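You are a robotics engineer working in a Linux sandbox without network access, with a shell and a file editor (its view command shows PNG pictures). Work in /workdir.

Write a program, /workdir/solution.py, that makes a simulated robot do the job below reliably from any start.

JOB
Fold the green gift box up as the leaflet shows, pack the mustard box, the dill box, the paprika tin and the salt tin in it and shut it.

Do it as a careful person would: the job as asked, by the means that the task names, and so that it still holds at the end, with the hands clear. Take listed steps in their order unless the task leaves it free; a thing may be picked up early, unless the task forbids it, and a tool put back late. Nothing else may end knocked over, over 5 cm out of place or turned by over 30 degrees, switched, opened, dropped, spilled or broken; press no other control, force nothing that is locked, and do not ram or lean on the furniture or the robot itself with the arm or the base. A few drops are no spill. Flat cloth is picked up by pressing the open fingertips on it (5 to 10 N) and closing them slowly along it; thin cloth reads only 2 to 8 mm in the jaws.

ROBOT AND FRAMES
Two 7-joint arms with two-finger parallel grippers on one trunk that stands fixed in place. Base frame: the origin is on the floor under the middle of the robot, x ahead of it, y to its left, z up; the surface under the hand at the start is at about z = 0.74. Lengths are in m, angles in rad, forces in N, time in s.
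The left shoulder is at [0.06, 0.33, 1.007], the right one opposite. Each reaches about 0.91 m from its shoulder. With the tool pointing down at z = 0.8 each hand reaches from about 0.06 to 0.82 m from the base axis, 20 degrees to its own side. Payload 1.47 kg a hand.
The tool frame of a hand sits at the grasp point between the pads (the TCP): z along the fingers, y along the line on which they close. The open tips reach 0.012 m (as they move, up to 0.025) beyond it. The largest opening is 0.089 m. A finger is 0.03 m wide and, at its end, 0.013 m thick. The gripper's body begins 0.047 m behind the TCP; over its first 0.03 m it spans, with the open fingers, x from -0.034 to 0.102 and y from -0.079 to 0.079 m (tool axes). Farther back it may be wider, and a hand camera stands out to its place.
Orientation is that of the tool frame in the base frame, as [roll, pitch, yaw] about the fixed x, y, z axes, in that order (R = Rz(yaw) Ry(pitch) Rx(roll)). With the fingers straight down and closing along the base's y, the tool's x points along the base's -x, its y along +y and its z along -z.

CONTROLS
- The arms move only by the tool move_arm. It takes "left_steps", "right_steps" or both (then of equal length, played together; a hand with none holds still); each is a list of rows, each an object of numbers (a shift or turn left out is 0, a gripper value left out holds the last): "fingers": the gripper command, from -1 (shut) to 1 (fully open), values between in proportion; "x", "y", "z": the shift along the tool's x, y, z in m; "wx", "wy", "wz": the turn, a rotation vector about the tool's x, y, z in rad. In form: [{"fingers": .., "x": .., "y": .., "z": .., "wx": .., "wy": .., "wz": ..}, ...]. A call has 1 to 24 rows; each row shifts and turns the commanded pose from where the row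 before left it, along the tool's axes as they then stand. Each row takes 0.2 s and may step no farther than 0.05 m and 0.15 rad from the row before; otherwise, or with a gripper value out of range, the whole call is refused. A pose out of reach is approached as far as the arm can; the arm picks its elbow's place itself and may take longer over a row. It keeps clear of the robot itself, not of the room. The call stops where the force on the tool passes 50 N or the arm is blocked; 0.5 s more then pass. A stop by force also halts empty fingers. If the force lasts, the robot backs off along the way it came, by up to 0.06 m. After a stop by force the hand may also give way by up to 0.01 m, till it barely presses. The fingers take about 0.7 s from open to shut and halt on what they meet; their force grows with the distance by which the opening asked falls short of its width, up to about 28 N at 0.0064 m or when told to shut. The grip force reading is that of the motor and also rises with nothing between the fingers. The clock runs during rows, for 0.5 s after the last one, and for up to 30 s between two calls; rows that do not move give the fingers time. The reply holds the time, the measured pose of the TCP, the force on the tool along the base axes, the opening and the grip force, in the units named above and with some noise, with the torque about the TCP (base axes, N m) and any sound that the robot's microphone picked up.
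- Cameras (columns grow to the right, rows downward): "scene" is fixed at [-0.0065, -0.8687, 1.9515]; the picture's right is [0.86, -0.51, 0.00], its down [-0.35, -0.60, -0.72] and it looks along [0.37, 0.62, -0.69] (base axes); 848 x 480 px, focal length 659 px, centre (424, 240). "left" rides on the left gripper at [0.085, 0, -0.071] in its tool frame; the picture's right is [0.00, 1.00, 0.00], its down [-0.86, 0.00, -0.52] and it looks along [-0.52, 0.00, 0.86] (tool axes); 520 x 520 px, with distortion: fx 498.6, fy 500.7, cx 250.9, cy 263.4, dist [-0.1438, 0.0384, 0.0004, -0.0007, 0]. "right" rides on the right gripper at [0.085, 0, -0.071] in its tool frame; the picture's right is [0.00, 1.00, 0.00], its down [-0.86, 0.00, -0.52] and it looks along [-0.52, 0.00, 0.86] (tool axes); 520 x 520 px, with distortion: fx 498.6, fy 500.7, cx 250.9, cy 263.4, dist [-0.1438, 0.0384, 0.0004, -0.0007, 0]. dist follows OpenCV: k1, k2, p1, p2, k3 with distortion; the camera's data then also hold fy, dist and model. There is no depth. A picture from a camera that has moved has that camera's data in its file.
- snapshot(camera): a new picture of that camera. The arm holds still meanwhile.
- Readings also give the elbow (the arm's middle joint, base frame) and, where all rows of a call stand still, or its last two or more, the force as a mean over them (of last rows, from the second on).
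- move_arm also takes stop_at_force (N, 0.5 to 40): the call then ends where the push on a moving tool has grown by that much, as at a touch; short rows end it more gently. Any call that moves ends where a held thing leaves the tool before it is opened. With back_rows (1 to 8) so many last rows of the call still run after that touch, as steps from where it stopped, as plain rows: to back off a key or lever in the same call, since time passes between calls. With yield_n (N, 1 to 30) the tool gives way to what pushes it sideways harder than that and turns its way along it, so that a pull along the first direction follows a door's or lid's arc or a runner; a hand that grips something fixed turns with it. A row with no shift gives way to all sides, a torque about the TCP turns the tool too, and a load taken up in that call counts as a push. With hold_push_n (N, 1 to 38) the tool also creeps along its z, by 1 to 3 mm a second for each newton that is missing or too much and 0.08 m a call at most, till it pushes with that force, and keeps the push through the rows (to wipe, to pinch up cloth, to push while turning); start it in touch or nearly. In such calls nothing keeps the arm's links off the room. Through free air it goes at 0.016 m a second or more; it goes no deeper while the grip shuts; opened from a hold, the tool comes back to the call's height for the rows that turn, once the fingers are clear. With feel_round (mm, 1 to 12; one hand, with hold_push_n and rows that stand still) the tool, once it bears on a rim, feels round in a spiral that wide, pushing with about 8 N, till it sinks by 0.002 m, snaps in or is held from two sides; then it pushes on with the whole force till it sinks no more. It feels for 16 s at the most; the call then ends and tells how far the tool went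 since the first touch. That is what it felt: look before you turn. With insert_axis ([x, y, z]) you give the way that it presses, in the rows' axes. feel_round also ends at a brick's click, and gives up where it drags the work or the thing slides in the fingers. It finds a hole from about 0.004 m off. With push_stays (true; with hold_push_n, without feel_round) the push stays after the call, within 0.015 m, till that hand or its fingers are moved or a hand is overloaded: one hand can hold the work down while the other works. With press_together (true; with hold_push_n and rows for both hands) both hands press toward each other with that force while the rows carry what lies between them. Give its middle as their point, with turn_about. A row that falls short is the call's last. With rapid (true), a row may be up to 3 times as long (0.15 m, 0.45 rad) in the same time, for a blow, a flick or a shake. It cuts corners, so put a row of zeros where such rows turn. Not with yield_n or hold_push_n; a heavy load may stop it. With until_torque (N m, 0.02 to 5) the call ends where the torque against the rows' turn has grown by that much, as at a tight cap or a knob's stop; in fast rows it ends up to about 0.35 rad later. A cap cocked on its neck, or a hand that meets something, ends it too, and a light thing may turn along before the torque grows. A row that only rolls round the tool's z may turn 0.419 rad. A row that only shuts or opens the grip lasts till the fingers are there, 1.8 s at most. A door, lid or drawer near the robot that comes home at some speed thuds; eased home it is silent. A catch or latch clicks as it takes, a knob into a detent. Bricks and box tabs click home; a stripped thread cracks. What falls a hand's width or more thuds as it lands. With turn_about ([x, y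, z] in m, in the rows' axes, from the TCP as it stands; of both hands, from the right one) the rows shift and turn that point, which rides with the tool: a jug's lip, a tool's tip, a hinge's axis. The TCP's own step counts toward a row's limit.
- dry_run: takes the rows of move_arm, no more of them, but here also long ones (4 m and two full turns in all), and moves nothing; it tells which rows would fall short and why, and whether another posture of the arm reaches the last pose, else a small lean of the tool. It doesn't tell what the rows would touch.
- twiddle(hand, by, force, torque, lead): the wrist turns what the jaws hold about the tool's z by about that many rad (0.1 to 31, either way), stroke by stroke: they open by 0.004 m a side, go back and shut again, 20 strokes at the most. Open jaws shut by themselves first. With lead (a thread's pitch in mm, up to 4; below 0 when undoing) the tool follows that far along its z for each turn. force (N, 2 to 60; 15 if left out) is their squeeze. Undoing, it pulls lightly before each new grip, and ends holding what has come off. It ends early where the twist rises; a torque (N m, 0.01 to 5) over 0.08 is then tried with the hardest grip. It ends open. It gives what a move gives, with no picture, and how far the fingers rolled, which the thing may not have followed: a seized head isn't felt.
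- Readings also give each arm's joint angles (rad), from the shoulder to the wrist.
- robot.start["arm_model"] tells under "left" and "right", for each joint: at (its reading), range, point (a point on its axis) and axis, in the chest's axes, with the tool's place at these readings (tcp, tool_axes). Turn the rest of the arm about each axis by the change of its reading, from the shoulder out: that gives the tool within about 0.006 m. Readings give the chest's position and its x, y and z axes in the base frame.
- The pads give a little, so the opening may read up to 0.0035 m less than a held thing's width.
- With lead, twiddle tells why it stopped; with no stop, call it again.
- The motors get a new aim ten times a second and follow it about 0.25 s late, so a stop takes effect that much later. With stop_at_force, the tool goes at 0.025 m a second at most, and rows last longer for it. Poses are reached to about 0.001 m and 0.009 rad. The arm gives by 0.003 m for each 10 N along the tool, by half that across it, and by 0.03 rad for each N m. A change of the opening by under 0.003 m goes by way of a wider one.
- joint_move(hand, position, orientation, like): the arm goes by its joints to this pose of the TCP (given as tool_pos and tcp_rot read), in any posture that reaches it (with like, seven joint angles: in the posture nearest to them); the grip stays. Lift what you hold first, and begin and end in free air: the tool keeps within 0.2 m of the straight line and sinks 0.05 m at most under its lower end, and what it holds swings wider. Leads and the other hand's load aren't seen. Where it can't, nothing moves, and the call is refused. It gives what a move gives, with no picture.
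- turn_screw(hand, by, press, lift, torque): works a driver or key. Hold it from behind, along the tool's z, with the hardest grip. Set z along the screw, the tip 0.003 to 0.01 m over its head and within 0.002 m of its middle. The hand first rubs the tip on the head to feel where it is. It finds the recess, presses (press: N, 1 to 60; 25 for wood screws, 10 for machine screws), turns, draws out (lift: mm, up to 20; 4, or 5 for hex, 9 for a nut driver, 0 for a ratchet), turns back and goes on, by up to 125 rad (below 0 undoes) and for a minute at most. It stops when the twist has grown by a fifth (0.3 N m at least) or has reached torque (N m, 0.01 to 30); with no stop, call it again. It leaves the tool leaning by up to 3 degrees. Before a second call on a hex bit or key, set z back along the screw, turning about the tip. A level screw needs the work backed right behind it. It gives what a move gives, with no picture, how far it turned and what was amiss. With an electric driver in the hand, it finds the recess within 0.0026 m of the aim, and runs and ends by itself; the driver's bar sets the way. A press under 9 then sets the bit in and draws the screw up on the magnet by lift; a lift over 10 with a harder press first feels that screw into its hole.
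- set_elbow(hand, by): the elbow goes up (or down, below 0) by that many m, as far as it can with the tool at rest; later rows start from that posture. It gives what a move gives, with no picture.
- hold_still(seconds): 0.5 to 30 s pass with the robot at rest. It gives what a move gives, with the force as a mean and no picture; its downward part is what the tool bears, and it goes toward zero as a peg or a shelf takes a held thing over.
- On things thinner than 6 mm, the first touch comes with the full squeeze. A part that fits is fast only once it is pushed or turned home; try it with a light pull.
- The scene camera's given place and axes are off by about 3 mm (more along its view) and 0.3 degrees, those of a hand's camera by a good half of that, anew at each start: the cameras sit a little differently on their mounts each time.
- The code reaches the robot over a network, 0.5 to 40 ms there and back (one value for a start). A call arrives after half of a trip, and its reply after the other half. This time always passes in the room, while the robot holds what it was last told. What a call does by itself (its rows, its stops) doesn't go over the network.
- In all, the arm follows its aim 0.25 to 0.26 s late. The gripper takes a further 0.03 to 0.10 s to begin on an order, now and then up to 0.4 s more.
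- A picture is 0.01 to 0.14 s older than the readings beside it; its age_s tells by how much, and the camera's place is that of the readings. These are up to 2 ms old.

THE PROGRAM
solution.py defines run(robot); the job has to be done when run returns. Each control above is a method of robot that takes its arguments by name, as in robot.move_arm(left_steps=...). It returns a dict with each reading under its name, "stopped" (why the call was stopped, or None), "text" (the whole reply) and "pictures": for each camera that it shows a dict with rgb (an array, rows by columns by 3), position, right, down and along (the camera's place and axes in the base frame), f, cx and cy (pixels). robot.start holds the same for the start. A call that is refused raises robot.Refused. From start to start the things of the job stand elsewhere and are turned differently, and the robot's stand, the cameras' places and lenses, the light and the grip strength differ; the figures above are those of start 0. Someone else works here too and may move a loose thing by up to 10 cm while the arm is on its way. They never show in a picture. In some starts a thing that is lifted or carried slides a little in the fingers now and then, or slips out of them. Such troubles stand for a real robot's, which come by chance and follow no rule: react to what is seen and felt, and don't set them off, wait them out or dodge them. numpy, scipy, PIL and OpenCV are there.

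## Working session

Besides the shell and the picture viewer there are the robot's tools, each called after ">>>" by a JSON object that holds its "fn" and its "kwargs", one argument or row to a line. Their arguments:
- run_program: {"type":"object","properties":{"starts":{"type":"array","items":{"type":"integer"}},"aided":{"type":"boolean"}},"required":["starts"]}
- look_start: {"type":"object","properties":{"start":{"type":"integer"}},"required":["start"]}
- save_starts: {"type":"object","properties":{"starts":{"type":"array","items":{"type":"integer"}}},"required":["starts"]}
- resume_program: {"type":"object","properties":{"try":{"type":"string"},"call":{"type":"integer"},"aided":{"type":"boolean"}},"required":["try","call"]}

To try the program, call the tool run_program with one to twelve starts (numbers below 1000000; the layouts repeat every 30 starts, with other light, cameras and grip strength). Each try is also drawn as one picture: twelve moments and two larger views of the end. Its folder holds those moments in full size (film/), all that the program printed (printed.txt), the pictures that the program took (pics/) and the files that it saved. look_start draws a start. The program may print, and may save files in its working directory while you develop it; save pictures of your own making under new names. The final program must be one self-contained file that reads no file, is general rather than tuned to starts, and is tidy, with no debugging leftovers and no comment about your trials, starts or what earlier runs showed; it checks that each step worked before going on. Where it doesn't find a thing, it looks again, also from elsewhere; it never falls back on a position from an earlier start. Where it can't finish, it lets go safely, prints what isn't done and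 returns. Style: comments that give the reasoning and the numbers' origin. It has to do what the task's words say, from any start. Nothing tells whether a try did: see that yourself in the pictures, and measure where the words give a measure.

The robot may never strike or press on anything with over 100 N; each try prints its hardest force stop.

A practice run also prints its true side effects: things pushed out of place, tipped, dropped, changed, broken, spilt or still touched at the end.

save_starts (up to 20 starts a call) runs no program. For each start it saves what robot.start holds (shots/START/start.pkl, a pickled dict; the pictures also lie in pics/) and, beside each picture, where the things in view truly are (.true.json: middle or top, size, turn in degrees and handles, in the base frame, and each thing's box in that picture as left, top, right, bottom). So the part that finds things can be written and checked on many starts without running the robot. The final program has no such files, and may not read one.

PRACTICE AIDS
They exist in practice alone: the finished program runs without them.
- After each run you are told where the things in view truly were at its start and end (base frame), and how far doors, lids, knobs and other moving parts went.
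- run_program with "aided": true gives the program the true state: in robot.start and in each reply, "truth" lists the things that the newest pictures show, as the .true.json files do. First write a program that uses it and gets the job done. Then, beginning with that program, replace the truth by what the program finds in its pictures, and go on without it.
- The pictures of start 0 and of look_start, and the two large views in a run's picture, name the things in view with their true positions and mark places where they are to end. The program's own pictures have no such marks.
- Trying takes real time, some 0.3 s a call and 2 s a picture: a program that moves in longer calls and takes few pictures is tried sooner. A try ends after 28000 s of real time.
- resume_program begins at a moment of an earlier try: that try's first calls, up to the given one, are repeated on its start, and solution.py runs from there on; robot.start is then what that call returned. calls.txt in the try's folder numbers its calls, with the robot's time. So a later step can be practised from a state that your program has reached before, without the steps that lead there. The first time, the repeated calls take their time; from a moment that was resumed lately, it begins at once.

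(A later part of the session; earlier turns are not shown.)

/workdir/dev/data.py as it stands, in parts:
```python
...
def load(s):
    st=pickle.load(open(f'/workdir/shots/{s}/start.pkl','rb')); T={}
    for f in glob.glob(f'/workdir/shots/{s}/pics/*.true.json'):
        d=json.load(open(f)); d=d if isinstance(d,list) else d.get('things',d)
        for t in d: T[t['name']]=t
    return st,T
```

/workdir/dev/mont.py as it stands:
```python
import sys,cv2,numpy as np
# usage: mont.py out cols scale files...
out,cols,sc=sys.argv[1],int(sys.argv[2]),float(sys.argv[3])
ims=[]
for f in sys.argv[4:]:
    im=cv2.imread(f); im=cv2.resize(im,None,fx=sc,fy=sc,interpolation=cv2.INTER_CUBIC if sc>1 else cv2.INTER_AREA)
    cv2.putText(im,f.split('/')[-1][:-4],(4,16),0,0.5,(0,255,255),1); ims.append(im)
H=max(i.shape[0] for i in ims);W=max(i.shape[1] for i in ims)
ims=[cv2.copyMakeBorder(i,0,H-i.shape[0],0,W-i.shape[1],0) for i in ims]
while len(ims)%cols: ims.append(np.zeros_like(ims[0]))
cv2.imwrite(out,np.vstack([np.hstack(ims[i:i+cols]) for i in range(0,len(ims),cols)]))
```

```bash
cd /workdir; cat src/d_steps.py
```

```text
# ---------------------------------------------------------------------------
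# The steps of the job.
# ---------------------------------------------------------------------------

U, V = vec(1, 0, 0), vec(0, 1, 0)
SET = 0.59          # a crease keeps this share of the angle that it is held at ...
DWELL = 6.0         # ... once it has been held for this many seconds
PAD = 7.5           # thickness of a fingertip
FACE = 15.0         # half the width of a finger
SPICE_HEIGHT = 18.0


def on_arc(radius, angle, outside=0.0):
    """(away from the box, up) from a crease, for a point of its flap, `outside` mm off the middle layer."""
    return radius * cos(angle) + outside * sin(angle), CARD / 2 + radius * sin(angle) - outside * cos(angle)


def holder_pose(box, u, v, towards, lean, camera=1):
    """Shut fingers standing on the floor with their lowest edge at (u, v), the wrist leaning away."""
    towards = unit([*towards, 0])
    return box.pose((u, v, CARD), leaning(towards, lean), camera * towards, 0, (camera * FACE, 0))


class Flap:
    """Poses of fingers that work on a flap of the floor from outside, with their flat side."""

    def __init__(self, box, outwards, length, opening=0, along=0.0, camera=1):
        self.box, self.outwards, self.length, self.opening, self.camera = box, outwards, length, opening, camera
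        self.crease = outwards * [HALF_U, HALF_V, 0] + along * np.cross(UP, outwards)
        self.inwards = box.R @ -outwards

    def finger(self, out, w, lean=0):
        """The fingers' leading edge `out` mm from the crease and w mm above the table."""
        return self.box.pose(self.crease + out * self.outwards + w * UP, leaning(self.outwards, lean),
                             -self.camera * self.outwards, self.opening, (self.camera * FACE, 0))

    def on(self, radius, angle, lean=0):
        return self.finger(*on_arc(radius, angle, CARD / 2), lean)


def lid_grip(box, wall, lid, camera, opening, u=0):
    """The fingers over the tuck flap and on to the lid, for these slopes of back wall and lid."""
    out, w = on_arc(WALL, wall)
    along = vec(0, cos(lid), sin(lid))
    R = box.R @ axes(-along, camera * U)
    # The gripper's body begins 47 mm behind the TCP; it stays 4 mm off the tuck's edge.
    return Pose(box.to_base(vec(u, HALF_V + out, w) + along * (LID + TUCK - 43)), R, opening)


def wall_grip(box, camera, opening):
    return box.pose((0, -HALF_V, 30), -UP, camera * U, 0)._replace(opening=opening)


def ear_pose(box, side, end, u, inside, opening):
    """The hand comes from the side, its fingers astride the plane of the front (end -1) or back wall
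    (end 1); the inner finger's pad is `inside` mm within that plane."""
    v = end * (HALF_V - inside + opening / 2)
    return box.pose((side * u, v, 22), leaning(side * U, 62), UP, opening)


def roll_pose(box, side, u, w, lean, opening):
    """The fingers astride a side wall, with the edge of the inner finger's pad at (u, w)."""
    across = side * U * cos(lean) - UP * sin(lean)
    return box.pose(vec(side * u, -22, w) + across * opening / 2, leaning(side * U, lean), V, opening)


def thing_grip(middle, heading, lean, width, opening):
    """The fingers astride a spice with the camera towards `heading`, their lowest corner 5 mm above
    its foot. They lean about the line on which they close, so the pads lie flat all the same."""
    x = vec(cos(heading), sin(heading), 0)
    R = axes(leaning(-x, lean), x)
    tip = middle + UP * (5 - SPICE_HEIGHT / 2 + FACE * abs(sin(lean)))
    return Pose(tip - R[:, 2] * tip_length(width), R, opening)


def on_lid(slope, along, inside=0.0, tuck=None):
    """A point `along` the lid from its hinge or, with the tuck flap's angle, along that from its crease."""
    point = vec(0, HALF_V, CARD / 2 + WALL)
    if tuck is not None:
        point, slope = on_lid(slope, LID), slope + tuck
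    return point + along * vec(0, cos(slope), sin(slope)) + inside * vec(0, -sin(slope), cos(slope))


def wing_pose(box, side, slope, past, inside, opening):
    """The hand comes from the side, its fingers astride the lid's plane and its tips `past` mm beyond the
    wing's crease; the inner finger's pad is `inside` mm before that plane."""
    along = vec(0, cos(slope), sin(slope))
    point = on_lid(slope, 66, inside - opening / 2) + side * U * (WING_U + past)
    return box.pose(point, -side * U * cos(15) - along * sin(15), -along, opening)


def lid_straddle(box, point, lean, opening, camera, finger):
    """The fingers close along v and lean to the front; the edge of the front (-1) or back (1) pad is at the point."""
    across = V * cos(lean) + UP * sin(lean)
    return box.pose(point - finger * across * opening / 2, leaning(-V, lean), camera * U, opening)


def carried(box, places, pose_at):
    """The path of a hand that slides the box through the places (x, y, yaw), and the box after it."""
    path = []
    for place in places:
        start = vec(box.x, box.y, box.yaw)
        n = math.ceil(max(abs(place[2] - start[2]) / 6, np.linalg.norm(place[:2] - start[:2]) / 20, 1))
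        path += [pose_at(box.at(*(start + (place - start) * k / n))) for k in range(1, n + 1)]
        box = box.at(*place)
    return path, box


class Job:
    def __init__(self, robot):
        self.arms = Arms(robot)
        self.box = None
        self.room = []

    def blocks(self):
        return card_blocks(self.box) + self.room

    def fold(self, name, angle):
        self.box = self.box.folded({name: angle})

    def reach(self, hand, pose, back=50, posture=None):
        """Travels to a place behind the pose and comes up to it along the fingers."""
        self.arms.travel(hand, backed(pose, back), self.blocks(), posture)
        self.arms.move(hand, [pose], 25)

    def withdraw(self, hand, by=70):
        self.arms.move(hand, [backed(self.arms.aim[hand], by)])

    def park(self, hand):
        side = 1 if hand == "left" else -1
        self.arms.travel(hand, Pose(vec(400, 400 * side, 1030), axes(-UP, U)), self.blocks())

    def hold_down(self, hand, pose, newtons):
        self.reach(hand, shifted(pose, 2 * UP))
        self.arms.hold_down(hand, newtons)
        self.note("held", hand)

    def press_down_to(self, hand, goal, newtons):
        """The arm gives by up to 1 mm a newton: aims lower till the hand is at the goal's height."""
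        arms = self.arms
        for _ in range(12):
            short = arms.pose(hand).p[2] - goal.p[2]
            if short < 2:
                break
            spare = newtons - arms.force(hand)[2]
            lower = shifted(arms.aim[hand], -UP * np.clip(0.5 * spare, 0, min(short, 4)))
            arms.move(hand, [lower] * 3)
            self.note("deeper", hand)

    def find_edge(self, hand, flap, newtons, twist=0):
        """Sets the fingertips on the table beside the flap's 3 mm edge and pushes on that edge."""
        arms = self.arms
        above, below = (swung(flap.finger(flap.length + 8, w), np.zeros(3), UP, twist) for w in (5, -6))
        arms.move(hand, [above], 15)
        arms.touch(hand, below)
        self.note("table", hand)
        arms.push(hand, [arms.aim[hand]] * 7, flap.inwards, newtons)
        self.note("edge", hand)

    def lift_edge(self, hand, flap, angles, newtons):
        """Takes the edge along its arc by friction, pushing it towards the crease all the while."""
        arms = self.arms

        def spoke(a):
            return flap.length * (UP * sin(a) - flap.inwards * cos(a))

        for a0, a1 in zip(angles, angles[1:]):
            path = [shifted(arms.aim[hand], spoke(a) - spoke(a0)) for a in np.linspace(a0, a1, 5)[1:]]
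            arms.push(hand, path, -unit(spoke((a0 + a1) / 2)), newtons)
            self.note("arc", hand)

    def get_under(self, hand, flap, newtons):
        """Gets the fingers under a flap that lies flat on the table.

        Friction lifts its edge, but a fingertip never gets lower on that edge than where it began.
        So one finger lifts the edge while the other stays low and then takes it over."""
        arms, twist = self.arms, 5
        self.find_edge(hand, flap, newtons, twist)
        corner, tip = flap.opening / 2 + PAD, tip_length(flap.opening)
        first, second = vec(FACE, corner, tip), vec(FACE, -corner, tip - 13)
        tilt = math.degrees(math.asin(13 / (2 * corner)))

        def push(path, tag):
            arms.push(hand, path, flap.inwards, newtons)
            self.note(tag, hand)

        push([shifted(swung(arms.aim[hand], first, -flap.inwards, tilt * k / 4), 4 * k * UP) for k in range(1, 5)], "tilt")
        square = swung(arms.aim[hand], first, UP, -twist)
        twisted = swung(square, second, UP, -twist)
        push([square, twisted, twisted] + [swung(twisted, second, flap.inwards, tilt * k / 3) for k in range(1, 4)], "over")
        square = swung(arms.aim[hand], second, UP, twist)
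        push([shifted(swung(square, second, np.cross(flap.inwards, UP), lean), lift * UP)
              for lift, lean in ((0, 0), (5, 8), (9, 16), (12, 24), (15, 32), (18, 40))], "lean")
        arms.move(hand, [flap.finger(flap.length - 18, 28, 48), flap.finger(flap.length - 30, 31, 55)], 6)
        self.note("under", hand)

    def raise_front(self, worker, along, camera, holder, holding):
        arms = self.arms
        flap = Flap(self.box, -V, WALL, 0, along, camera)
        self.reach(worker, flap.finger(WALL + 6, 12))
        self.hold_down(holder, holding, 30)
        self.find_edge(worker, flap, 12)
        self.lift_edge(worker, flap, (0, 12, 28), 12)
        arms.move(worker, [flap.finger(WALL + 3, 24), flap.finger(WALL + 4, 2)], 10)
        arms.push(worker, [arms.aim[worker]] * 5, flap.inwards, 8)
        self.note("edge2", worker)
        self.lift_edge(worker, flap, (14, 30, 46), 8)
        arms.move(worker, [flap.finger(25, 36), flap.finger(0, 46)], 8)
        self.note("90", worker)
        arms.move(worker, [flap.on(50, a) for a in (105, 120, 135)], 8)
        self.note("135", worker)
        arms.move(worker, [flap.finger(-52, 38), flap.finger(-62, 28)], 6)
        self.press_down_to(worker, flap.finger(-62, FW), 22)
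        arms.wait(DWELL)
        self.note("149", worker)
        arms.move(worker, [flap.finger(-62, 50), flap.finger(-56, 70), flap.finger(-30, 110)], 12)
        self.fold("front", 87)
        self.note("rest", worker)

    def carry(self, hand, camera, places):
        arms = self.arms
        self.reach(hand, wall_grip(self.box, camera, 45), 60)
        self.note("grip %.1f" % arms.grip(hand, 0), hand)
        path, self.box = carried(self.box, places, lambda box: wall_grip(box, camera, 0))
        arms.move(hand, path, holding=True)
        arms.grip(hand, 45)
        self.withdraw(hand)
        self.note("carried", hand)

    def raise_back(self):
        arms, box = self.arms, self.box
        flap = Flap(box, V, TUCK_V - HALF_V, 46)
        self.reach("left", flap.finger(flap.length + 8, 12))
        self.hold_down("right", holder_pose(box, 0, -5, (0, -1), 25), 20)
        self.get_under("left", flap, 4)
        arms.move("left", [flap.on(195, a, 55) for a in range(15, 96, 10)], 25)
        self.note("top", "left")
        arms.move("left", [flap.on(200, a, 55) for a in (80, 65, 50, 38)] + [flap.on(260, 38, 55)], 35)
        self.fold("back", 43)
        self.note("rest", "left")
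        self.withdraw("right", 100)
        self.park("right")

    def crease_back(self, camera, places):
        arms, box = self.arms, self.box
        slope = box.folds["back"]
        self.reach("left", lid_grip(box, slope, slope, camera, 70), 70)
        self.note("grip %.1f" % arms.grip("left", 0), "left")
        arms.move("left", [lid_grip(box, a, a, camera, 0) for a in (65, 78, 90)], 20, holding=True)
        self.note("upright", "left")
        path, box = carried(box, places, lambda box: lid_grip(box, 90, 90, camera, 0))
        arms.move("left", path, holding=True)
        self.box = box
        self.note("carried", "left")
        def walk(way):
            arms.move("left", [shifted(lid_grip(box, wall, lid, camera, 0), box.R @ -V * ahead) for wall, lid, ahead in way], 15)
            self.note("walk", "left")

        walk(((102, 108, 12), (115, 122, 20), (125, 130, 24), (133, 128, 26)))
        walk(((141, 115, 26), (150, 102, 26), (158, 95, 26)))
        box = box.at(*box.to_base(-26 * V)[:2], box.yaw)
        self.press_down_to("left", shifted(lid_grip(box, BW, 95, camera, 0), -4 * UP), 32)
        arms.wait(DWELL)
        self.note("top", "left")
        walk(((148, 95, 0), (135, 95, 0), (120, 90, 0), (105, 82, 0), (94, 72, 0)))
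        self.note("back", "left")
        arms.grip("left", 89)
        self.withdraw("left")
        self.box = box.folded({"back": 87, "lid": -28})
        self.note("rest", "left")

    def hold_floor(self, side):
        """Holds the box down from the half of the floor that is farther from this side."""
        hand = "left" if side > 0 else "right"
        self.hold_down(hand, holder_pose(self.box, -50 * side, -12, (-side, -1), 20, -1), 22)

    def fold_ears(self, side):
        arms, hand = self.arms, "right" if side > 0 else "left"
        for end, wall in ((-1, "front"), (1, "back")):
            def pose(u, inside, opening=38):
                return ear_pose(self.box, side, end, u, inside, opening)

            if end < 0:
                self.reach(hand, pose(124, -58), 45)
            else:
                arms.move(hand, [backed(pose(124, -58), 45), pose(124, -58)], 30)
            arms.move(hand, [pose(124, -42), pose(132, -28), pose(138, -12), pose(138, 10), pose(128, 24), pose(112, 30)], 8)
            self.note("ear 75", hand)
            arms.move(hand, [pose(95, 30), pose(70, 28), pose(70, 23, 29), pose(70, 17.5, 19)], 8)
            arms.wait(2.5)
            self.note("ear 153", hand)
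            arms.move(hand, [pose(112, 17.5, 19)], 12)
            self.note("ear rest", hand)
            arms.move(hand, [pose(115, -25, 19), pose(85, -25, 19), pose(85, -12, 19)], 15)
            arms.move(hand, [pose(85, -6, 19)] * 3, 3)
            self.note("nudge", hand)
            arms.move(hand, [pose(85, -20, 19), backed(pose(124, -20, 19), 45)], 20)
            self.fold((wall + " ear", side), 85)
            self.note("nudged", hand)

    def raise_side(self, side):
        arms, hand = self.arms, "right" if side > 0 else "left"
        flap = Flap(self.box, side * U, FLAP_U - HALF_U + 3, 46)
        self.reach(hand, flap.finger(flap.length + 8, 12))
        self.get_under(hand, flap, 5)
        arms.move(hand, [flap.on(100, a, 55) for a in (25, 38, 50, 62, 74, 85, 94)], 12)
        self.note("top", hand)
        arms.move(hand, [flap.on(100, a, 55) for a in (75, 55, 38)] + [flap.on(160, 38, 55)], 25)
        self.fold(("outer", side), 50)
        self.note("rest", hand)

    def roll_side(self, side):
        arms, hand = self.arms, "right" if side > 0 else "left"

        def pose(u, w, lean=20, opening=56):
            return roll_pose(self.box, side, u, w, lean, opening)

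        self.reach(hand, pose(215, 78), 60)
        arms.move(hand, [pose(160, 85), pose(108, 88), pose(72, 92), pose(54, 80), pose(48, 65, 20, 62)], 10)
        self.note("over", hand)
        way = [(48, 58, 17, 59), (49, 51, 14, 55), (52, 43, 10, 51), (57, 35, 7, 46), (63, 29, 3, 40), (70, 24, 0, 33),
               (76, 22, -1, 27), (82, 23, -2, 21), (86, 25, -2, 16), (90, 27, -2, 11)]
        poses = [pose(*place) for place in way + way[-1:]]
        # The fingers answer a row sooner than the arm does.
        poses = [p._replace(opening=q.opening) for p, q in zip(poses, poses[:1] + poses)]
        arms.move(hand, poses[:6], 15)
        self.note("down", hand); self.snap(hand)
        arms.move(hand, poses[6:], 15)
        self.note("in", hand); self.snap(hand)
        arms.grip(hand, 0)
        self.note("pinch", hand)
        arms.move(hand, [shifted(arms.aim[hand], -8 * UP)], 3)
        self.note("seat", hand); self.snap(hand)
        arms.grip(hand, 50)
        self.note("open", hand)
        self.withdraw(hand, 100)
        self.box = self.box.folded({("outer", side): 90, ("strip", side): 90, ("inner", side): 90})
        self.note("rolled", hand); self.snap(hand)

    def seat_side(self, side):
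        arms, hand = self.arms, "right" if side > 0 else "left"

        def pose(w):
            return self.box.pose((side * 93, 0, w), -UP, V, 0)

        self.reach(hand, pose(72))
        for newtons in (12,):
            arms.push(hand, [arms.aim[hand]] * 8, -UP, newtons)
            self.note("press", hand)
        self.withdraw(hand)
        self.note("pressed", hand)

    def pack(self, middle, headings, width, slot):
        arms, box, hand = self.arms, self.box, "right"
        chain = arms.chains[hand]
        goal = box.to_base(slot)

        def cost(pose):
            q = chain.solve(pose)
            return math.inf if q is None else chain.strain(q)

        best = None
        for lean in (0, 10, -10, 20, -20):
            to = box.yaw + (90 if lean >= 15 else -90)
            for heading in headings:
                pick, place = thing_grip(middle, heading, lean, width, width + 18), thing_grip(goal, to, lean, width, 0)
                total = cost(pick) + cost(place) + 0.03 * abs(lean)
                if best is None or total < best[0]:
                    best = total, heading, to, lean
        _, heading, to, lean = best
        self.reach(hand, thing_grip(middle, heading, lean, width, width + 18), 45)
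        self.note("grip %.1f h%.0f l%.0f" % (arms.grip(hand, 0), heading, lean), hand)
        arms.move(hand, [shifted(arms.aim[hand], 40 * UP)], 20, holding=True)
        arms.travel(hand, thing_grip(box.to_base((*slot[:2], 92)), to, lean, width, 0), self.blocks(), holding=True)
        arms.move(hand, [thing_grip(goal + 5 * UP, to, lean, width, 0)], 20, holding=True)
        self.note("over", hand)
        arms.touch(hand, thing_grip(goal - 6 * UP, to, lean, width, 0))
        self.note("down", hand)
        arms.grip(hand, width + 6)
        arms.move(hand, [shifted(arms.aim[hand], 20 * UP), shifted(arms.aim[hand], 85 * UP)], 20)
        self.note("packed", hand)

    def fold_wing(self, side):
        """Ends with wing and lid pinched together, so that this hand now holds the lid."""
        arms, hand = self.arms, "right" if side > 0 else "left"

        def pose(past, inside, opening=38):
            return wing_pose(self.box, side, 90, past, inside, opening)

        self.reach(hand, pose(38, -22), 40)
        arms.move(hand, [pose(38, 10), pose(30, 24), pose(15, 30)], 8)
        self.note("wing 75", hand)
        arms.move(hand, [pose(0, 30), pose(-25, 28), pose(-25, 23, 29), pose(-25, 17.5, 19), pose(-25, 9.5, 11)], 8)
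        self.note("wing 160", hand)
        arms.move(hand, [pose(-25, 5, 7)._replace(opening=0)] * 2)
        self.note("wing pinched", hand)

    def leave_lid(self, side, slope):
        arms, hand = self.arms, "right" if side > 0 else "left"
        arms.move(hand, [wing_pose(self.box, side, slope, -25, inside, opening)
                         for inside, opening in ((16, 20), (32, 42), (48, 66), (62, 89))], 20)
        self.note("opened", hand)
        self.withdraw(hand, 110)
        self.note("left lid", hand)

    def bend_lid_flaps(self):
        arms, box = self.arms, self.box
        slope = box.folds["back"] + box.folds["lid"]
        self.reach("right", wing_pose(box, 1, slope, -12, 30, 60), 75)
        self.note("grip %.1f" % arms.grip("right", 0), "right")
        arms.move("right", [wing_pose(box, 1, a, -12, 0, 0) for a in np.linspace(slope, 90, 5)], 15, holding=True)
        self.fold("lid", 0)
        self.note("upright", "right")
        self.fold_wing(-1)
        self.fold(("wing", -1), 172)
        arms.grip("right", 38)
        self.withdraw("right", 85)
        self.fold_wing(1)
        self.fold(("wing", 1), 172)
        self.leave_lid(-1, 90)
        self.fold(("wing", -1), 100)

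        def finger(tuck, lean, off=0):
            return box.pose(on_lid(90, 42, -CARD / 2 - off, tuck) - 15 * U, leaning(-V, lean), V, 0, (-FACE, 0))

        self.reach("left", finger(0, 0, 12))
        arms.move("left", [finger(a, max(0, a - 70) * 0.7) for a in range(0, 111, 10)], 10)
        arms.wait(4)
        self.note("tuck", "left")
        arms.move("left", [finger(a, max(0, a - 70) * 0.7) for a in (90, 70, 50, 35)], 20)
        self.fold("tuck", 60)
        self.withdraw("left", 90)
        self.park("left")
        arms.move("right", [wing_pose(box, 1, a, -25, 5, 7)._replace(opening=0) for a in range(90, 131, 10)], 15, holding=True)
        arms.wait(4)
        self.note("forward", "right")
        arms.move("right", [wing_pose(box, 1, a, -25, 5, 7)._replace(opening=0) for a in (120, 110, 103)], 15, holding=True)
        self.note("back", "right")
        self.leave_lid(1, 103)
        self.box = self.box.folded({("wing", 1): 100, "lid": 13})

    def shut_lid(self):
        arms, box = self.arms, self.box
        slope, tuck = box.folds["back"] + box.folds["lid"], box.folds["tuck"]
        towards = U * cos(25) + V * sin(25)
        stop = box.pose((0, HALF_V + 2, 40), leaning(towards, 45), np.cross(UP, towards), 0, (-FACE, 0))
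        self.reach("right", shifted(stop, box.R @ V * 8))
        arms.move("right", [stop])
        self.note("stop", "right")

        def pose(slope, tuck, lean, off=0):
            return lid_straddle(box, on_lid(slope, 30, -CARD / 2 - off, tuck), lean, 56, -1, -1)

        self.reach("left", pose(slope, tuck, 0, 12))
        for way in (((slope + 3, tuck + 3, 0), (120, 78, 0), (128, 87, 4), (135, 97, 8)), ((141, 107, 14), (146, 116, 20), (150, 120, 25)),
                    ((154, 118, 25), (158, 113, 25))):
            arms.move("left", [pose(*place) for place in way], 7)
            self.note("closing", "left"); self.snap("right")
        way = ((158, 22, 56), (159, 14, 68), (160, 6, 80), (163, 0, 89), (169, 0, 89), (175, 0, 89))
        arms.move("left", [lid_straddle(box, on_lid(a, 62, -CARD / 2), lean, opening, -1, 1) for a, lean, opening in way], 8)
        self.note("pressed", "left")
        arms.touch("left", lid_straddle(box, on_lid(184, 62, -CARD / 2), 0, 89, -1, 1), 6)
        self.note("flush", "left")
        self.withdraw("left", 80)
        self.note("shut", "left")
        arms.move("right", [shifted(backed(stop, 60), box.R @ V * 15)])
        self.fold("lid", 90)
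```

```bash
cd /workdir; cat src/y_fixed.py src/z_dev.py dev/mk.sh dev/x2.py dev/x4.py dev/lg.sh dev/data.py dev/ortho.py dev/fake.py dev/fk.py
```

```text
FIXED = {'arm_model': {'left': {'at': [0.69482, -0.24417, -0.24295, 2.07485, -0.06039, 1.30463, -2.66634], 'range': [[-3.05433, 3.05433], [-2.02458, 2.05949], [-3.05433, 3.05433], [-0.05236, 3.15905], [-3.05433, 3.05433], [-1.65806, 3.10669], [-3.05433, 3.05433]], 'point': [[0.06, 0.33, 0.0], [0.06, 0.33, 0.0], [0.0056, 0.3753, 0.2843], [0.0517, 0.3534, 0.2966], [0.3658, 0.1972, 0.2811], [0.3658, 0.1972, 0.2811], [0.4334, 0.1624, 0.1841]], 'axis': [[0.0, 0.0, -1.0], [0.6403, 0.7681, 0.0], [0.1857, -0.1548, -0.9703], [0.4422, 0.895, -0.0581], [-0.858, 0.4411, 0.2632], [0.4572, 0.8894, 0.0001], [0.0001, -0.0001, 1.0]], 'slides': [False, False, False, False, False, False, False], 'tcp': [0.4334, 0.1624, 0.0343], 'tool_axes': [[-1.0, -0.0004, 0.0001], [-0.0004, 1.0, 0.0001], [-0.0001, 0.0001, -1.0]]}, 'right': {'at': [1.39557, -0.60493, -0.784, 2.05722, -0.41347, 1.54217, -2.42095], 'range': [[-3.05433, 3.05433], [-2.02458, 2.05949], [-3.05433, 3.05433], [-0.05236, 3.15905], [-3.05433, 3.05433], [-1.65806, 3.10669], [-3.05433, 3.05433]], 'point': [[0.06, -0.33, 0.0], [0.06, -0.33, 0.0], [0.0309, -0.4941, 0.241], [0.0728, -0.4704, 0.2622], [0.352, -0.2665, 0.3233], [0.352, -0.2665, 0.3233], [0.4091, -0.2163, 0.2263]], 'axis': [[0.0, 0.0, 1.0], [-0.9847, 0.1744, 0.0], [-0.0992, -0.5599, 0.8226], [-0.5959, 0.6955, 0.4016], [0.7509, 0.6598, -0.0286], [-0.6601, 0.7512, -0.0001], [0.0001, 0.0, -1.0]], 'slides': [False, False, False, False, False, False, False], 'tcp': [0.4091, -0.2163, 0.0765], 'tool_axes': [[-1.0, -0.0004, -0.0001], [-0.0004, 1.0, 0.0], [0.0001, 0.0, -1.0]]}}, 'chest position': [-0.0, -0.0, 1.0071], 'chest axes':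 [[1.0, 0.0004, 0.0], [-0.0004, 1.0, 0.0], [0.0, 0.0, 1.0]]}


import os, time
np.set_printoptions(precision=1, suppress=True, linewidth=170)
START = int(os.getcwd().split('start')[-1]) if 'start' in os.getcwd() else -1
def log(*a):
    with open('log.txt', 'a') as f: print(*a, file=f)
NAMES = {'front wall': 'front', 'back wall': 'back', 'lid': 'lid', 'tuck flap': 'tuck'}
for s_, n_ in ((-1, 'left'), (1, 'right')):
    for a_, b_ in (('front ear', 'front ear'), ('back ear', 'back ear'), ('lid wing', 'wing'), ('outer wall', 'outer'), ('wall top', 'strip'), ('inner wall', 'inner')):
        NAMES[n_ + ' ' + a_] = (b_, s_)
class Spy:
    """passes calls on, collects truth"""
    def __init__(s, robot):
        s.r = robot; s.start = dict(robot.start); s.Refused = robot.Refused; s.truth = {}; s.n = 0
        for k, v in FIXED.items(): s.start.setdefault(k, v)
        s.take(robot.start)
    def take(s, r):
        s.fresh = []
        for t in r.get('truth', []):
            n = t['name'].replace('green gift box ', ''); s.truth[n] = t; s.fresh.append(n)
        for line in r.get('text', '').split('\n'):
            if not re.match(r'(t|chest \w+|(left|right)_(tool_pos|tcp_rot|ft_force|wrist_torque|opening|gripper_force|joint angles|elbow|mean force)):', line) and line.strip():
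                key = re.sub(r'[-\d.]+', '', line)
                if key not in s.__dict__.setdefault('lines', set()) or 'click' in line:
                    s.lines.add(key); log('   TEXT', line[:200], [k for k in r if not k.startswith(('left_', 'right_', 'chest'))] if 'click' in line else '')
        if r.get('stopped') and 'as was asked' not in r['stopped']: log('   STOP', r['stopped'][:80])
        return r
    def __getattr__(s, name):
        def f(**kw):
            s.n += 1
            return s.take(getattr(s.r, name)(**kw))
        return f
class Dev(Job):
    def __init__(s, robot):
        s.spy = Spy(robot); Job.__init__(s, s.spy)
        s.room = [Block(vec(750, 0, 700), np.eye(3), vec(400, 900, 40))]
    def true_box(s, folds=None):
        T = s.spy.truth; b = T['green gift box']
        f = dict(s.box.folds) if s.box else {}
        f.update(folds or {})
        for n in s.spy.fresh:
            if n in NAMES: f[NAMES[n]] = T[n]['now']
        s.box = Box(1000 * b['centre'][0], 1000 * b['centre'][1], b['yaw'], 740., f)
    def note(s, tag, h):
        a = s.arms; B = s.box; T = s.spy.truth; b = T.get('green gift box', {})
        pos = B.from_base(1000 * np.array(b['centre'])) if b else 0
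        I = lambda v: ','.join('%.0f' % (x + 1e-9) for x in v).replace('-0,', '0,')
        log('%d %s %s' % (s.spy.n, tag, h[0]), I(B.from_base(a.tip(h))), 'e', I((a.pose(h).p - a.aim[h].p) @ B.R), 'F', I(a.force(h) @ B.R), 'o%.0f' % a.opening(h), 'H%.0f' % a.force(OTHER[h])[2],
            'box', I([*pos[:2], wrap(b.get('yaw', 0) - B.yaw), b.get('tilt')]),
            s.changes())
    def changes(s):
        T = s.spy.truth; out = []; seen = s.__dict__.setdefault('seen', {})
        for n in T:
            if 'now' in T[n] and abs(T[n]['now'] - seen.get(n, 0)) >= 0.9:
                seen[n] = T[n]['now']; out.append('%s=%.0f' % (''.join(w[0] for w in n.split()), seen[n]))
        return ' '.join(out)
    def snap(s, c): return s.spy.snapshot(camera=c)['pictures'][c]
    def view(s, h, target, towards, lean=20, dist=260):
        """look at a box point with a hand camera"""
        B = s.box; d = B.R @ leaning(towards, lean)      # viewing direction
        for sg in (1, -1):
            x0 = B.R @ unit([*towards, 0]) * sg
            R = axes(d, x0) @ turn(V, 31.2)
            pose = Pose(B.to_base(target) - d * dist - R @ vec(85, 0, -71), R, 89)
            if s.arms.chains[h].solve(pose) is not None: break
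        s.arms.travel(h, pose, s.blocks()); s.snap(h); s.note('view', h)
def run(robot):
    j = Dev(robot)
    try: experiment(j)
    except Failed as e:
        log('FAILED', e)
    j.snap('scene')
#!/bin/bash
# mk.sh experiment.py : dev build
cd /workdir; cat src/[a-h]_*.py src/y_fixed.py src/z_dev.py $1 > solution.py; python -c "import ast;ast.parse(open('solution.py').read())"; date +%T
FW, BW = (33, 159) if START == 16 else (34, 156)
def experiment(j):
    j.true_box()
    j.raise_front('right', 40, -1, 'left', holder_pose(j.box, -40, 35, (-0.5, 1), 25))
    j.withdraw('left', 100); j.park('left'); j.true_box()
    j.carry('right', 1, [vec(530, 120, 0)]); j.true_box()
    j.raise_back(); j.true_box()
    j.crease_back(1, [vec(550, 260, 0), vec(550, 260, -90)]); j.true_box()
    j.hold_floor(-1); j.true_box(); j.fold_ears(-1); j.withdraw('right', 100); j.park('right'); j.true_box()
    j.hold_floor(1); j.true_box(); j.fold_ears(1); j.true_box()
    j.raise_side(1); j.true_box(); j.roll_side(1)
def things(j):
    for n in ('mustard box','dill box','paprika tin','salt tin'):
        t=j.spy.truth.get(n)
        if t and n in j.spy.fresh: log('   ', n, j.box.from_base(1000*np.array(t['centre'])), wrap(t['yaw']-j.box.yaw), t['tilt'])
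def experiment(j):
    f={'front':87,'back':91,'lid':-37,**{(w+' ear',s):90 for w in('front','back') for s in(-1,1)},**{(w,s):90 for w in('outer','strip','inner') for s in(-1,1)}}
    j.box=Box(542,264,-90,740,f); j.true_box(f)
    j.seat_side(-1); j.true_box()
    j.carry('left', 1, [vec(510,150,-90)]); j.park('left'); j.true_box()
    for (x,y),h,w,slot in (((627,-94),(-41,139),42,(-33,2,12)),((660,-232),(-41,139),42,(33,2,12)),((713,-178),range(0,360,30),46,(-33,2,30)),((574,-148),range(0,360,30),46,(33,2,30))):
        j.pack(vec(x,y,753),h,w,slot); things(j)
    j.true_box(); j.bend_lid_flaps(); j.true_box(); log(j.box.folds)
    j.shut_lid(); j.park('left'); j.park('right'); j.arms.wait(10); j.note('end','left')
    j.view('left', (0,0,30), (0,-1), 20, 300)
#!/bin/bash
cd /workdir; n=$(ls runs | tail -1 | cut -c1-3); for d in runs/${n}_*; do echo $d; cut -c1-${1:-170} $d/log.txt; grep -A12 Traceback $d/printed.txt; done; date +%T
import pickle, json, glob, numpy as np, cv2
def load(s):
    st=pickle.load(open(f'/workdir/shots/{s}/start.pkl','rb')); T={}
    for f in glob.glob(f'/workdir/shots/{s}/pics/*.true.json'):
        d=json.load(open(f)); d=d if isinstance(d,list) else d.get('things',d)
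        for t in d: T[t['name']]=t
    return st,T
import cv2,numpy as np,json,glob
def proj(c,P):
    R=np.array([c['right'],c['down'],c['along']]); q=(P-np.array(c['position']))@R.T
    x,y=q[...,0]/q[...,2],q[...,1]/q[...,2]
    if 'dist' in c:
        k1,k2,p1,p2,k3=c['dist']; r2=x*x+y*y; a=1+k1*r2+k2*r2*r2+k3*r2**3
        x,y=x*a+2*p1*x*y+p2*(r2+2*x*x), y*a+p1*(r2+2*y*y)+2*p2*x*y
        x=np.where(r2>1.2,1e3,x)
    return np.stack([c['cx']+c['f']*x,c['cy']+c.get('fy',c['f'])*y],-1)
if __name__=='__main__':
    fs=sorted(glob.glob('runs/005_start0/pics/*left.png'))[5:]
    yaw=np.radians(-97.4); ex=np.array([np.cos(yaw),np.sin(yaw),0]); ey=np.array([-np.sin(yaw),np.cos(yaw),0])
    o=np.array([0.528,0.245,0.743]); s=0.0003
    u=np.arange(-0.24,0.24,s); v=np.arange(0.30,-0.13,-s)
    U,V=np.meshgrid(u,v); P=o+U[...,None]*ex+V[...,None]*ey
    out=np.zeros(U.shape+(3,),np.uint8); best=np.full(U.shape,1e9)
    for f in fs:
        c=json.load(open(f[:-3]+'json')); im=cv2.imread(f); px=proj(c,P).astype(np.float32)
        w=cv2.remap(im,px[...,0],px[...,1],cv2.INTER_CUBIC)
        d=np.hypot(px[...,0]-260,px[...,1]-230)*np.linalg.norm(P-c['position'],axis=-1)
        bad=(px[...,0]<2)|(px[...,0]>517)|(px[...,1]<2)|(px[...,1]>517)|((px[...,1]>335)&(np.abs(px[...,0]-255)>160))
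        d[bad]=1e9; m=d<best; out[m]=w[m]; best[m]=d[m]
    out=np.clip(out*1.8,0,255).astype(np.uint8); cv2.imwrite('dev/ortho_raw.png',out)
    for a in range(-240,241,20):
        x=int((a/1000+0.24)/s); cv2.line(out,(x,0),(x,12),(255,255,255)); cv2.putText(out,str(a),(x-12,26),0,0.4,(255,255,255))
    for a in range(-120,301,20):
        y=int((0.30-a/1000)/s); cv2.line(out,(0,y),(12,y),(255,255,255)); cv2.putText(out,str(a),(14,y+4),0,0.4,(255,255,255))
    cv2.imwrite('dev/ortho.png',out)
# kinematic stand-in for the robot: checks reach and row limits offline
import pickle, numpy as np, cv2, json, glob, os, sys
from scipy.spatial.transform import Rotation as Rot
class Fake:
    class Refused(Exception): pass
    def __init__(s, S, start):
        s.S=S; s.start=pickle.load(open(f'/workdir/shots/{start}/start.pkl','rb')); s.r={k:v for k,v in s.start.items() if k not in('pictures',)}
        T={}
        for f in glob.glob(f'/workdir/shots/{start}/pics/*.true.json'):
            d=json.load(open(f)); d=d if isinstance(d,list) else d.get('things',d)
            for t in d: T[t['name']]=t
        s.start['truth']=list(T.values()); s.T=T
        s.ch={h:S['Chain'](s.start['arm_model'][h],s.start['chest position'],s.start['chest axes']) for h in('left','right')}
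        s.trace=[]; s.hook=None; s.hands=float(os.environ.get("HANDS",12))
    def move_arm(s,left_steps=None,right_steps=None,**kw):
        for h,rows in(('left',left_steps),('right',right_steps)):
            if not rows: continue
            assert len(rows)<=24
            p=np.array(s.r[h+'_tool_pos']);R=Rot.from_euler('xyz',s.r[h+'_tcp_rot']).as_matrix();q=np.array(s.r[h+'_joint angles'])
            for r in rows:
                d=np.array([r.get(k,0) for k in'xyz']);w=np.array([r.get('w'+k,0) for k in'xyz'])
                assert np.linalg.norm(d)<=0.05 and np.linalg.norm(w)<=0.15,(d,w)
                p=p+R@d;R=R@cv2.Rodrigues(w)[0]
                q1=s.ch[h].near(s.S['Pose'](p*1000,R),q)
                if q1 is None: print('  UNREACHABLE',h,p.round(3),q.round(2))
                else:
                    if np.abs(q1-q).max()>1.15: print('  jump',h,p.round(3),(q1-q).round(2))
                    q=q1
                if 'fingers' in r: s.r[h+'_opening']=(r['fingers']+1)*0.0445
                s.r['t']+=0.2
                o='left' if h=='right' else 'right'
                g=s.S['gap_between'](s.ch[h].balls(q,s.r[h+'_opening']*1000),s.ch[o].balls(np.array(s.r[o+'_joint angles']),s.r[o+'_opening']*1000))
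                if g<s.hands: print('  HANDS',h,'t%.0f'%s.r['t'],p.round(3),'gap %.0f'%g)
                if abs(q[6])>2.85: print('  J7',h,'t%.0f'%s.r['t'],q.round(2))
                if s.hook: s.hook(h,p*1000,R,s.r[h+'_opening']*1000,q)
            s.r[h+'_tool_pos']=p;s.r[h+'_tcp_rot']=Rot.from_matrix(R).as_euler('xyz');s.r[h+'_joint angles']=q
            s.r[h+'_ft_force']=[0,0,0]
        s.r['t']+=0.5
        return dict(s.r,stopped=None,text='')
    def hold_still(s,seconds): s.r['t']+=seconds; return dict(s.r,stopped=None,text='')
    def snapshot(s,camera): return dict(pictures={camera:None},text='')
if __name__=='__main__':
    S={}; exec(open('/workdir/solution.py').read(),S); S['log']=print if len(sys.argv)>2 else (lambda *a: print(*a) if a[0]=='FAILED' else 0)
    S['START']=int(sys.argv[1])
    def tb(s,folds=None):
        if s.box is None: b=s.spy.truth['green gift box']; s.box=S['Box'](1000*b['centre'][0],1000*b['centre'][1],b['yaw'],740.,folds)
    S['Dev'].true_box=tb
    f=Fake(S,int(sys.argv[1])); S['run'](f); print('t',f.r['t'])
import sys; sys.path.insert(0,'/workdir/dev')
from fake import *
S={}; exec(open('/workdir/solution.py').read(),S); S['log']=print if len(sys.argv)>1 else lambda *a: print(*a) if a[0]=='FAILED' else 0
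S['Dev'].true_box=lambda s,f=None:None
f=Fake(S,16)
J=[]; init=S['Dev'].__init__
def ini(s,r): init(s,r); J.append(s)
S['Dev'].__init__=ini
worst={}
def hook(h,p,R,o,q):
    g=S['gap_to_blocks'](f.ch[h].balls(q,o)[[0,1,2,3,4,8,9,10,11,15,16,17,18,19,20,21,22,23]],J[0].blocks())
    if g<5: worst[h]=min(worst.get(h,99),g)
f.hook=hook
note=S['Dev'].note
def nt(s,tag,h):
    if worst: print('  BODY near card before',tag,{k:round(v) for k,v in worst.items()})
    worst.clear(); note(s,tag,h)
S['Dev'].note=nt
S['run'](f); print(f.r['t'])
```

```bash
cd /workdir; python dev/mont.py /tmp/m.png 3 1.0 start0/pics/000_left.png start0/pics/000_right.png shots/7/pics/*left.png; ls runs; ls runs/026_start16 runs/026_start16/pics | head -40; cat dev/hand.py; python - <<'E'
import json,glob
d=json.load(open(glob.glob('shots/0/pics/*scene*.true.json')[0]))
d=d if isinstance(d,list) else d.get('things',d)
for t in d: print(t)
E
```

```text
002_start1
004_start0
005_start0
006_start18
007_start18
008_start18
010_start18
010_start48
010_start78
011_start18
011_start48
011_start78
012_start18
012_start48
012_start78
013_start16
013_start46
013_start76
014_start16
015_start16
016_start16
017_start16
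018_start16
019_start16
020_start16
020_start46
021_start16
021_start46
022_start16
023_start16
024_start16
025_start16
026_start16
runs/026_start16:
calls.txt
film
film.png
log.txt
pics
printed.txt
solution.py

runs/026_start16/pics:
314_right.json
314_right.png
316_right.json
316_right.png
318_right.json
318_right.png
329_left.json
329_left.png
330_scene.json
330_scene.png
import numpy as np, cv2, sys, json, pickle
from scipy.spatial.transform import Rotation as Rot
def tipz(o): return 25-13*(o/89)**2
def hexa(x0,x1,y0,y1,z0,z1,x0b=None,x1b=None,y0b=None,y1b=None):
    # z0 = front face, z1 = back face
    x0b=x0 if x0b is None else x0b; x1b=x1 if x1b is None else x1b; y0b=y0 if y0b is None else y0b; y1b=y1 if y1b is None else y1b
    return np.array([[x0,y0,z0],[x1,y0,z0],[x1,y1,z0],[x0,y1,z0],[x0b,y0b,z1],[x1b,y0b,z1],[x1b,y1b,z1],[x0b,y1b,z1]],float)
def parts(o):
    t=tipz(o); h=o/2; P={}
    for s,n in ((1,'+'),(-1,'-')):
        m=np.array([1,s,1])
        P['pad'+n]=hexa(-15,15,h,h+7.5,t,t-39)*m
        P['rib'+n]=hexa(-8,8,h+7,h+13,t-6,t-42)*m
        P['fing'+n]=hexa(-13,13,h+3,h+17,t-39,t-60,y1b=h+33)*m
        P['link'+n]=hexa(-14,14,h+3,h+17,t-42,-48,y0b=10,y1b=30)*m
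        P['knuck'+n]=hexa(-7,7,62,79,-42,-68,y0b=66,y1b=82)*m
        P['knuck2'+n]=hexa(-7,7,66,82,-68,-92,y0b=40,y1b=52)*m
    P['body']=hexa(-21,21,-48,48,-47,-150,-37,37,-48,48)
    P['box']=hexa(-57,-33,-19,19,-78,-118)
    c=hexa(-14,14,-14,14,0,-28)@Rot.from_rotvec([0,-0.544,0]).as_matrix().T+[85,0,-71]
    P['cam']=c
    P['stalk']=hexa(80,92,-6,6,-86,-120,30,42)
    P['flange']=hexa(-40,40,-40,40,-150,-250)
    return P
EDGES=[(0,1),(1,2),(2,3),(3,0),(4,5),(5,6),(6,7),(7,4),(0,4),(1,5),(2,6),(3,7)]
if __name__=='__main__':
    from ortho import proj
    ims=[]
    for k,n in ((0,3),(1,7),(2,9),(3,12),(4,14)):
        l=pickle.load(open(f'runs/006_start18/st{k}.pkl','rb')); f=f'runs/006_start18/pics/{n:03d}_right'
        c=json.load(open(f+'.json')); im=cv2.resize(cv2.imread(f+'.png'),None,fx=2,fy=2,interpolation=cv2.INTER_CUBIC)
        im=(255*(im/255.)**0.6).astype(np.uint8)
        R=Rot.from_euler('xyz',l['left_tcp_rot']).as_matrix(); p=np.array(l['left_tool_pos'])
        for nme,V in parts(l['left_opening']*1000).items():
            px=(proj(c,V/1000@R.T+p)*2+0.5)
            for a,b in EDGES: cv2.line(im,tuple(px[a].round().astype(int)),tuple(px[b].round().astype(int)),(0,255,0),1)
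        ims.append(im[240:960,200:900])
    cv2.imwrite('dev/m.png',np.vstack([np.hstack(ims[1:3]),np.hstack(ims[3:5])]))
{'name': 'green gift box', 'centre': [0.528, 0.245, 0.741], 'size': [0.196, 0.113, 0.003], 'yaw': -97.0, 'tilt': 0, 'foot_top_z': [0.74, 0.743], 'box': [350, 220, 417, 280]}
{'name': 'mustard box', 'centre': [0.737, -0.185, 0.753], 'size': [0.066, 0.042, 0.018], 'yaw': -148.0, 'tilt': 0, 'foot_top_z': [0.744, 0.762], 'box': [535, 311, 563, 342]}
{'name': 'green gift box inside', 'top': [0.532, 0.244, 0.743], 'size': [0.152, 0.086], 'yaw': -97.0}
{'name': 'dill box', 'centre': [0.595, -0.175, 0.753], 'size': [0.066, 0.042, 0.018], 'yaw': -148.0, 'tilt': 0, 'foot_top_z': [0.744, 0.762], 'box': [484, 332, 511, 356]}
{'name': 'paprika tin', 'centre': [0.631, -0.242, 0.753], 'size': [0.046, 0.046, 0.018], 'yaw': -157.0, 'tilt': 0, 'foot_top_z': [0.744, 0.762], 'box': [516, 352, 538, 374]}
{'name': 'salt tin', 'centre': [0.7, -0.118, 0.753], 'size': [0.046, 0.046, 0.018], 'yaw': -157.0, 'tilt': 0, 'foot_top_z': [0.744, 0.762], 'box': [509, 303, 529, 323]}
{'name': 'red napkin', 'centre': [0.566, -0.646, 0.762], 'corners': [[0.514, -0.601, 0.741], [0.518, -0.713, 0.741], [0.664, -0.706, 0.746], [0.617, -0.586, 0.753]], 'top_z': 0.804}
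{'name': 'green gift box front wall', 'centre': [0.442, 0.256, 0.741], 'moves': 'turns', 'axis': [0.13, 0.99, 0.0], 'pivot': [0.472, 0.252, 0.741], 'now': 0.0, 'shut_open': [90.0, 0.0], 'box': [329, 231, 374, 287]}
{'name': 'green gift box right front ear', 'centre': [0.427, 0.137, 0.741], 'handles': [[0.429, 0.117, 0.741]], 'moves': 'turns', 'axis': [-0.99, 0.13, 0.0], 'pivot': [0.428, 0.162, 0.741], 'now': -0.0, 'shut_open': [90.0, 0.0], 'box': [352, 280, 380, 299]}
{'name': 'green gift box right outer wall', 'centre': [0.511, 0.117, 0.741], 'moves': 'turns', 'axis': [-0.99, 0.13, 0.0], 'pivot': [0.515, 0.147, 0.741], 'now': -0.0, 'shut_open': [90.0, 0.0], 'box': [375, 268, 427, 298]}
{'name': 'green gift box right wall top', 'centre': [0.507, 0.083, 0.741], 'moves': 'turns', 'axis': [-0.99, 0.13, 0.0], 'pivot': [0.507, 0.087, 0.741], 'now': 0.0, 'shut_open': [90.0, 0.0], 'box': [385, 284, 426, 299]}
{'name': 'green gift box left front ear', 'centre': [0.458, 0.375, 0.741], 'handles': [[0.464, 0.394, 0.741]], 'moves': 'turns', 'axis': [0.99, -0.13, 0.0], 'pivot': [0.453, 0.35, 0.741], 'now': -0.0, 'shut_open': [90.0, 0.0], 'box': [327, 220, 349, 237]}
{'name': 'green gift box right inner wall', 'centre': [0.502, 0.05, 0.741], 'handles': [[0.5, 0.028, 0.741]], 'moves': 'turns', 'axis': [-0.99, 0.13, 0.0], 'pivot': [0.506, 0.08, 0.741], 'now': 0.0, 'shut_open': [90.0, 0.0], 'box': [386, 286, 435, 315]}
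{'name': 'green gift box back wall', 'centre': [0.614, 0.234, 0.741], 'moves': 'turns', 'axis': [-0.13, -0.99, 0.0], 'pivot': [0.584, 0.238, 0.741], 'now': -0.0, 'shut_open': [90.0, 0.0], 'box': [390, 215, 439, 267]}
{'name': 'green gift box right back ear', 'centre': [0.597, 0.115, 0.741], 'handles': [[0.591, 0.096, 0.741]], 'moves': 'turns', 'axis': [-0.99, 0.13, 0.0], 'pivot': [0.602, 0.14, 0.741], 'now': 0.0, 'shut_open': [90.0, 0.0], 'box': [418, 260, 441, 280]}
{'name': 'green gift box left outer wall', 'centre': [0.544, 0.373, 0.741], 'moves': 'turns', 'axis': [0.99, -0.13, 0.0], 'pivot': [0.54, 0.342, 0.741], 'now': -0.0, 'shut_open': [90.0, 0.0], 'box': [343, 206, 389, 230]}
```

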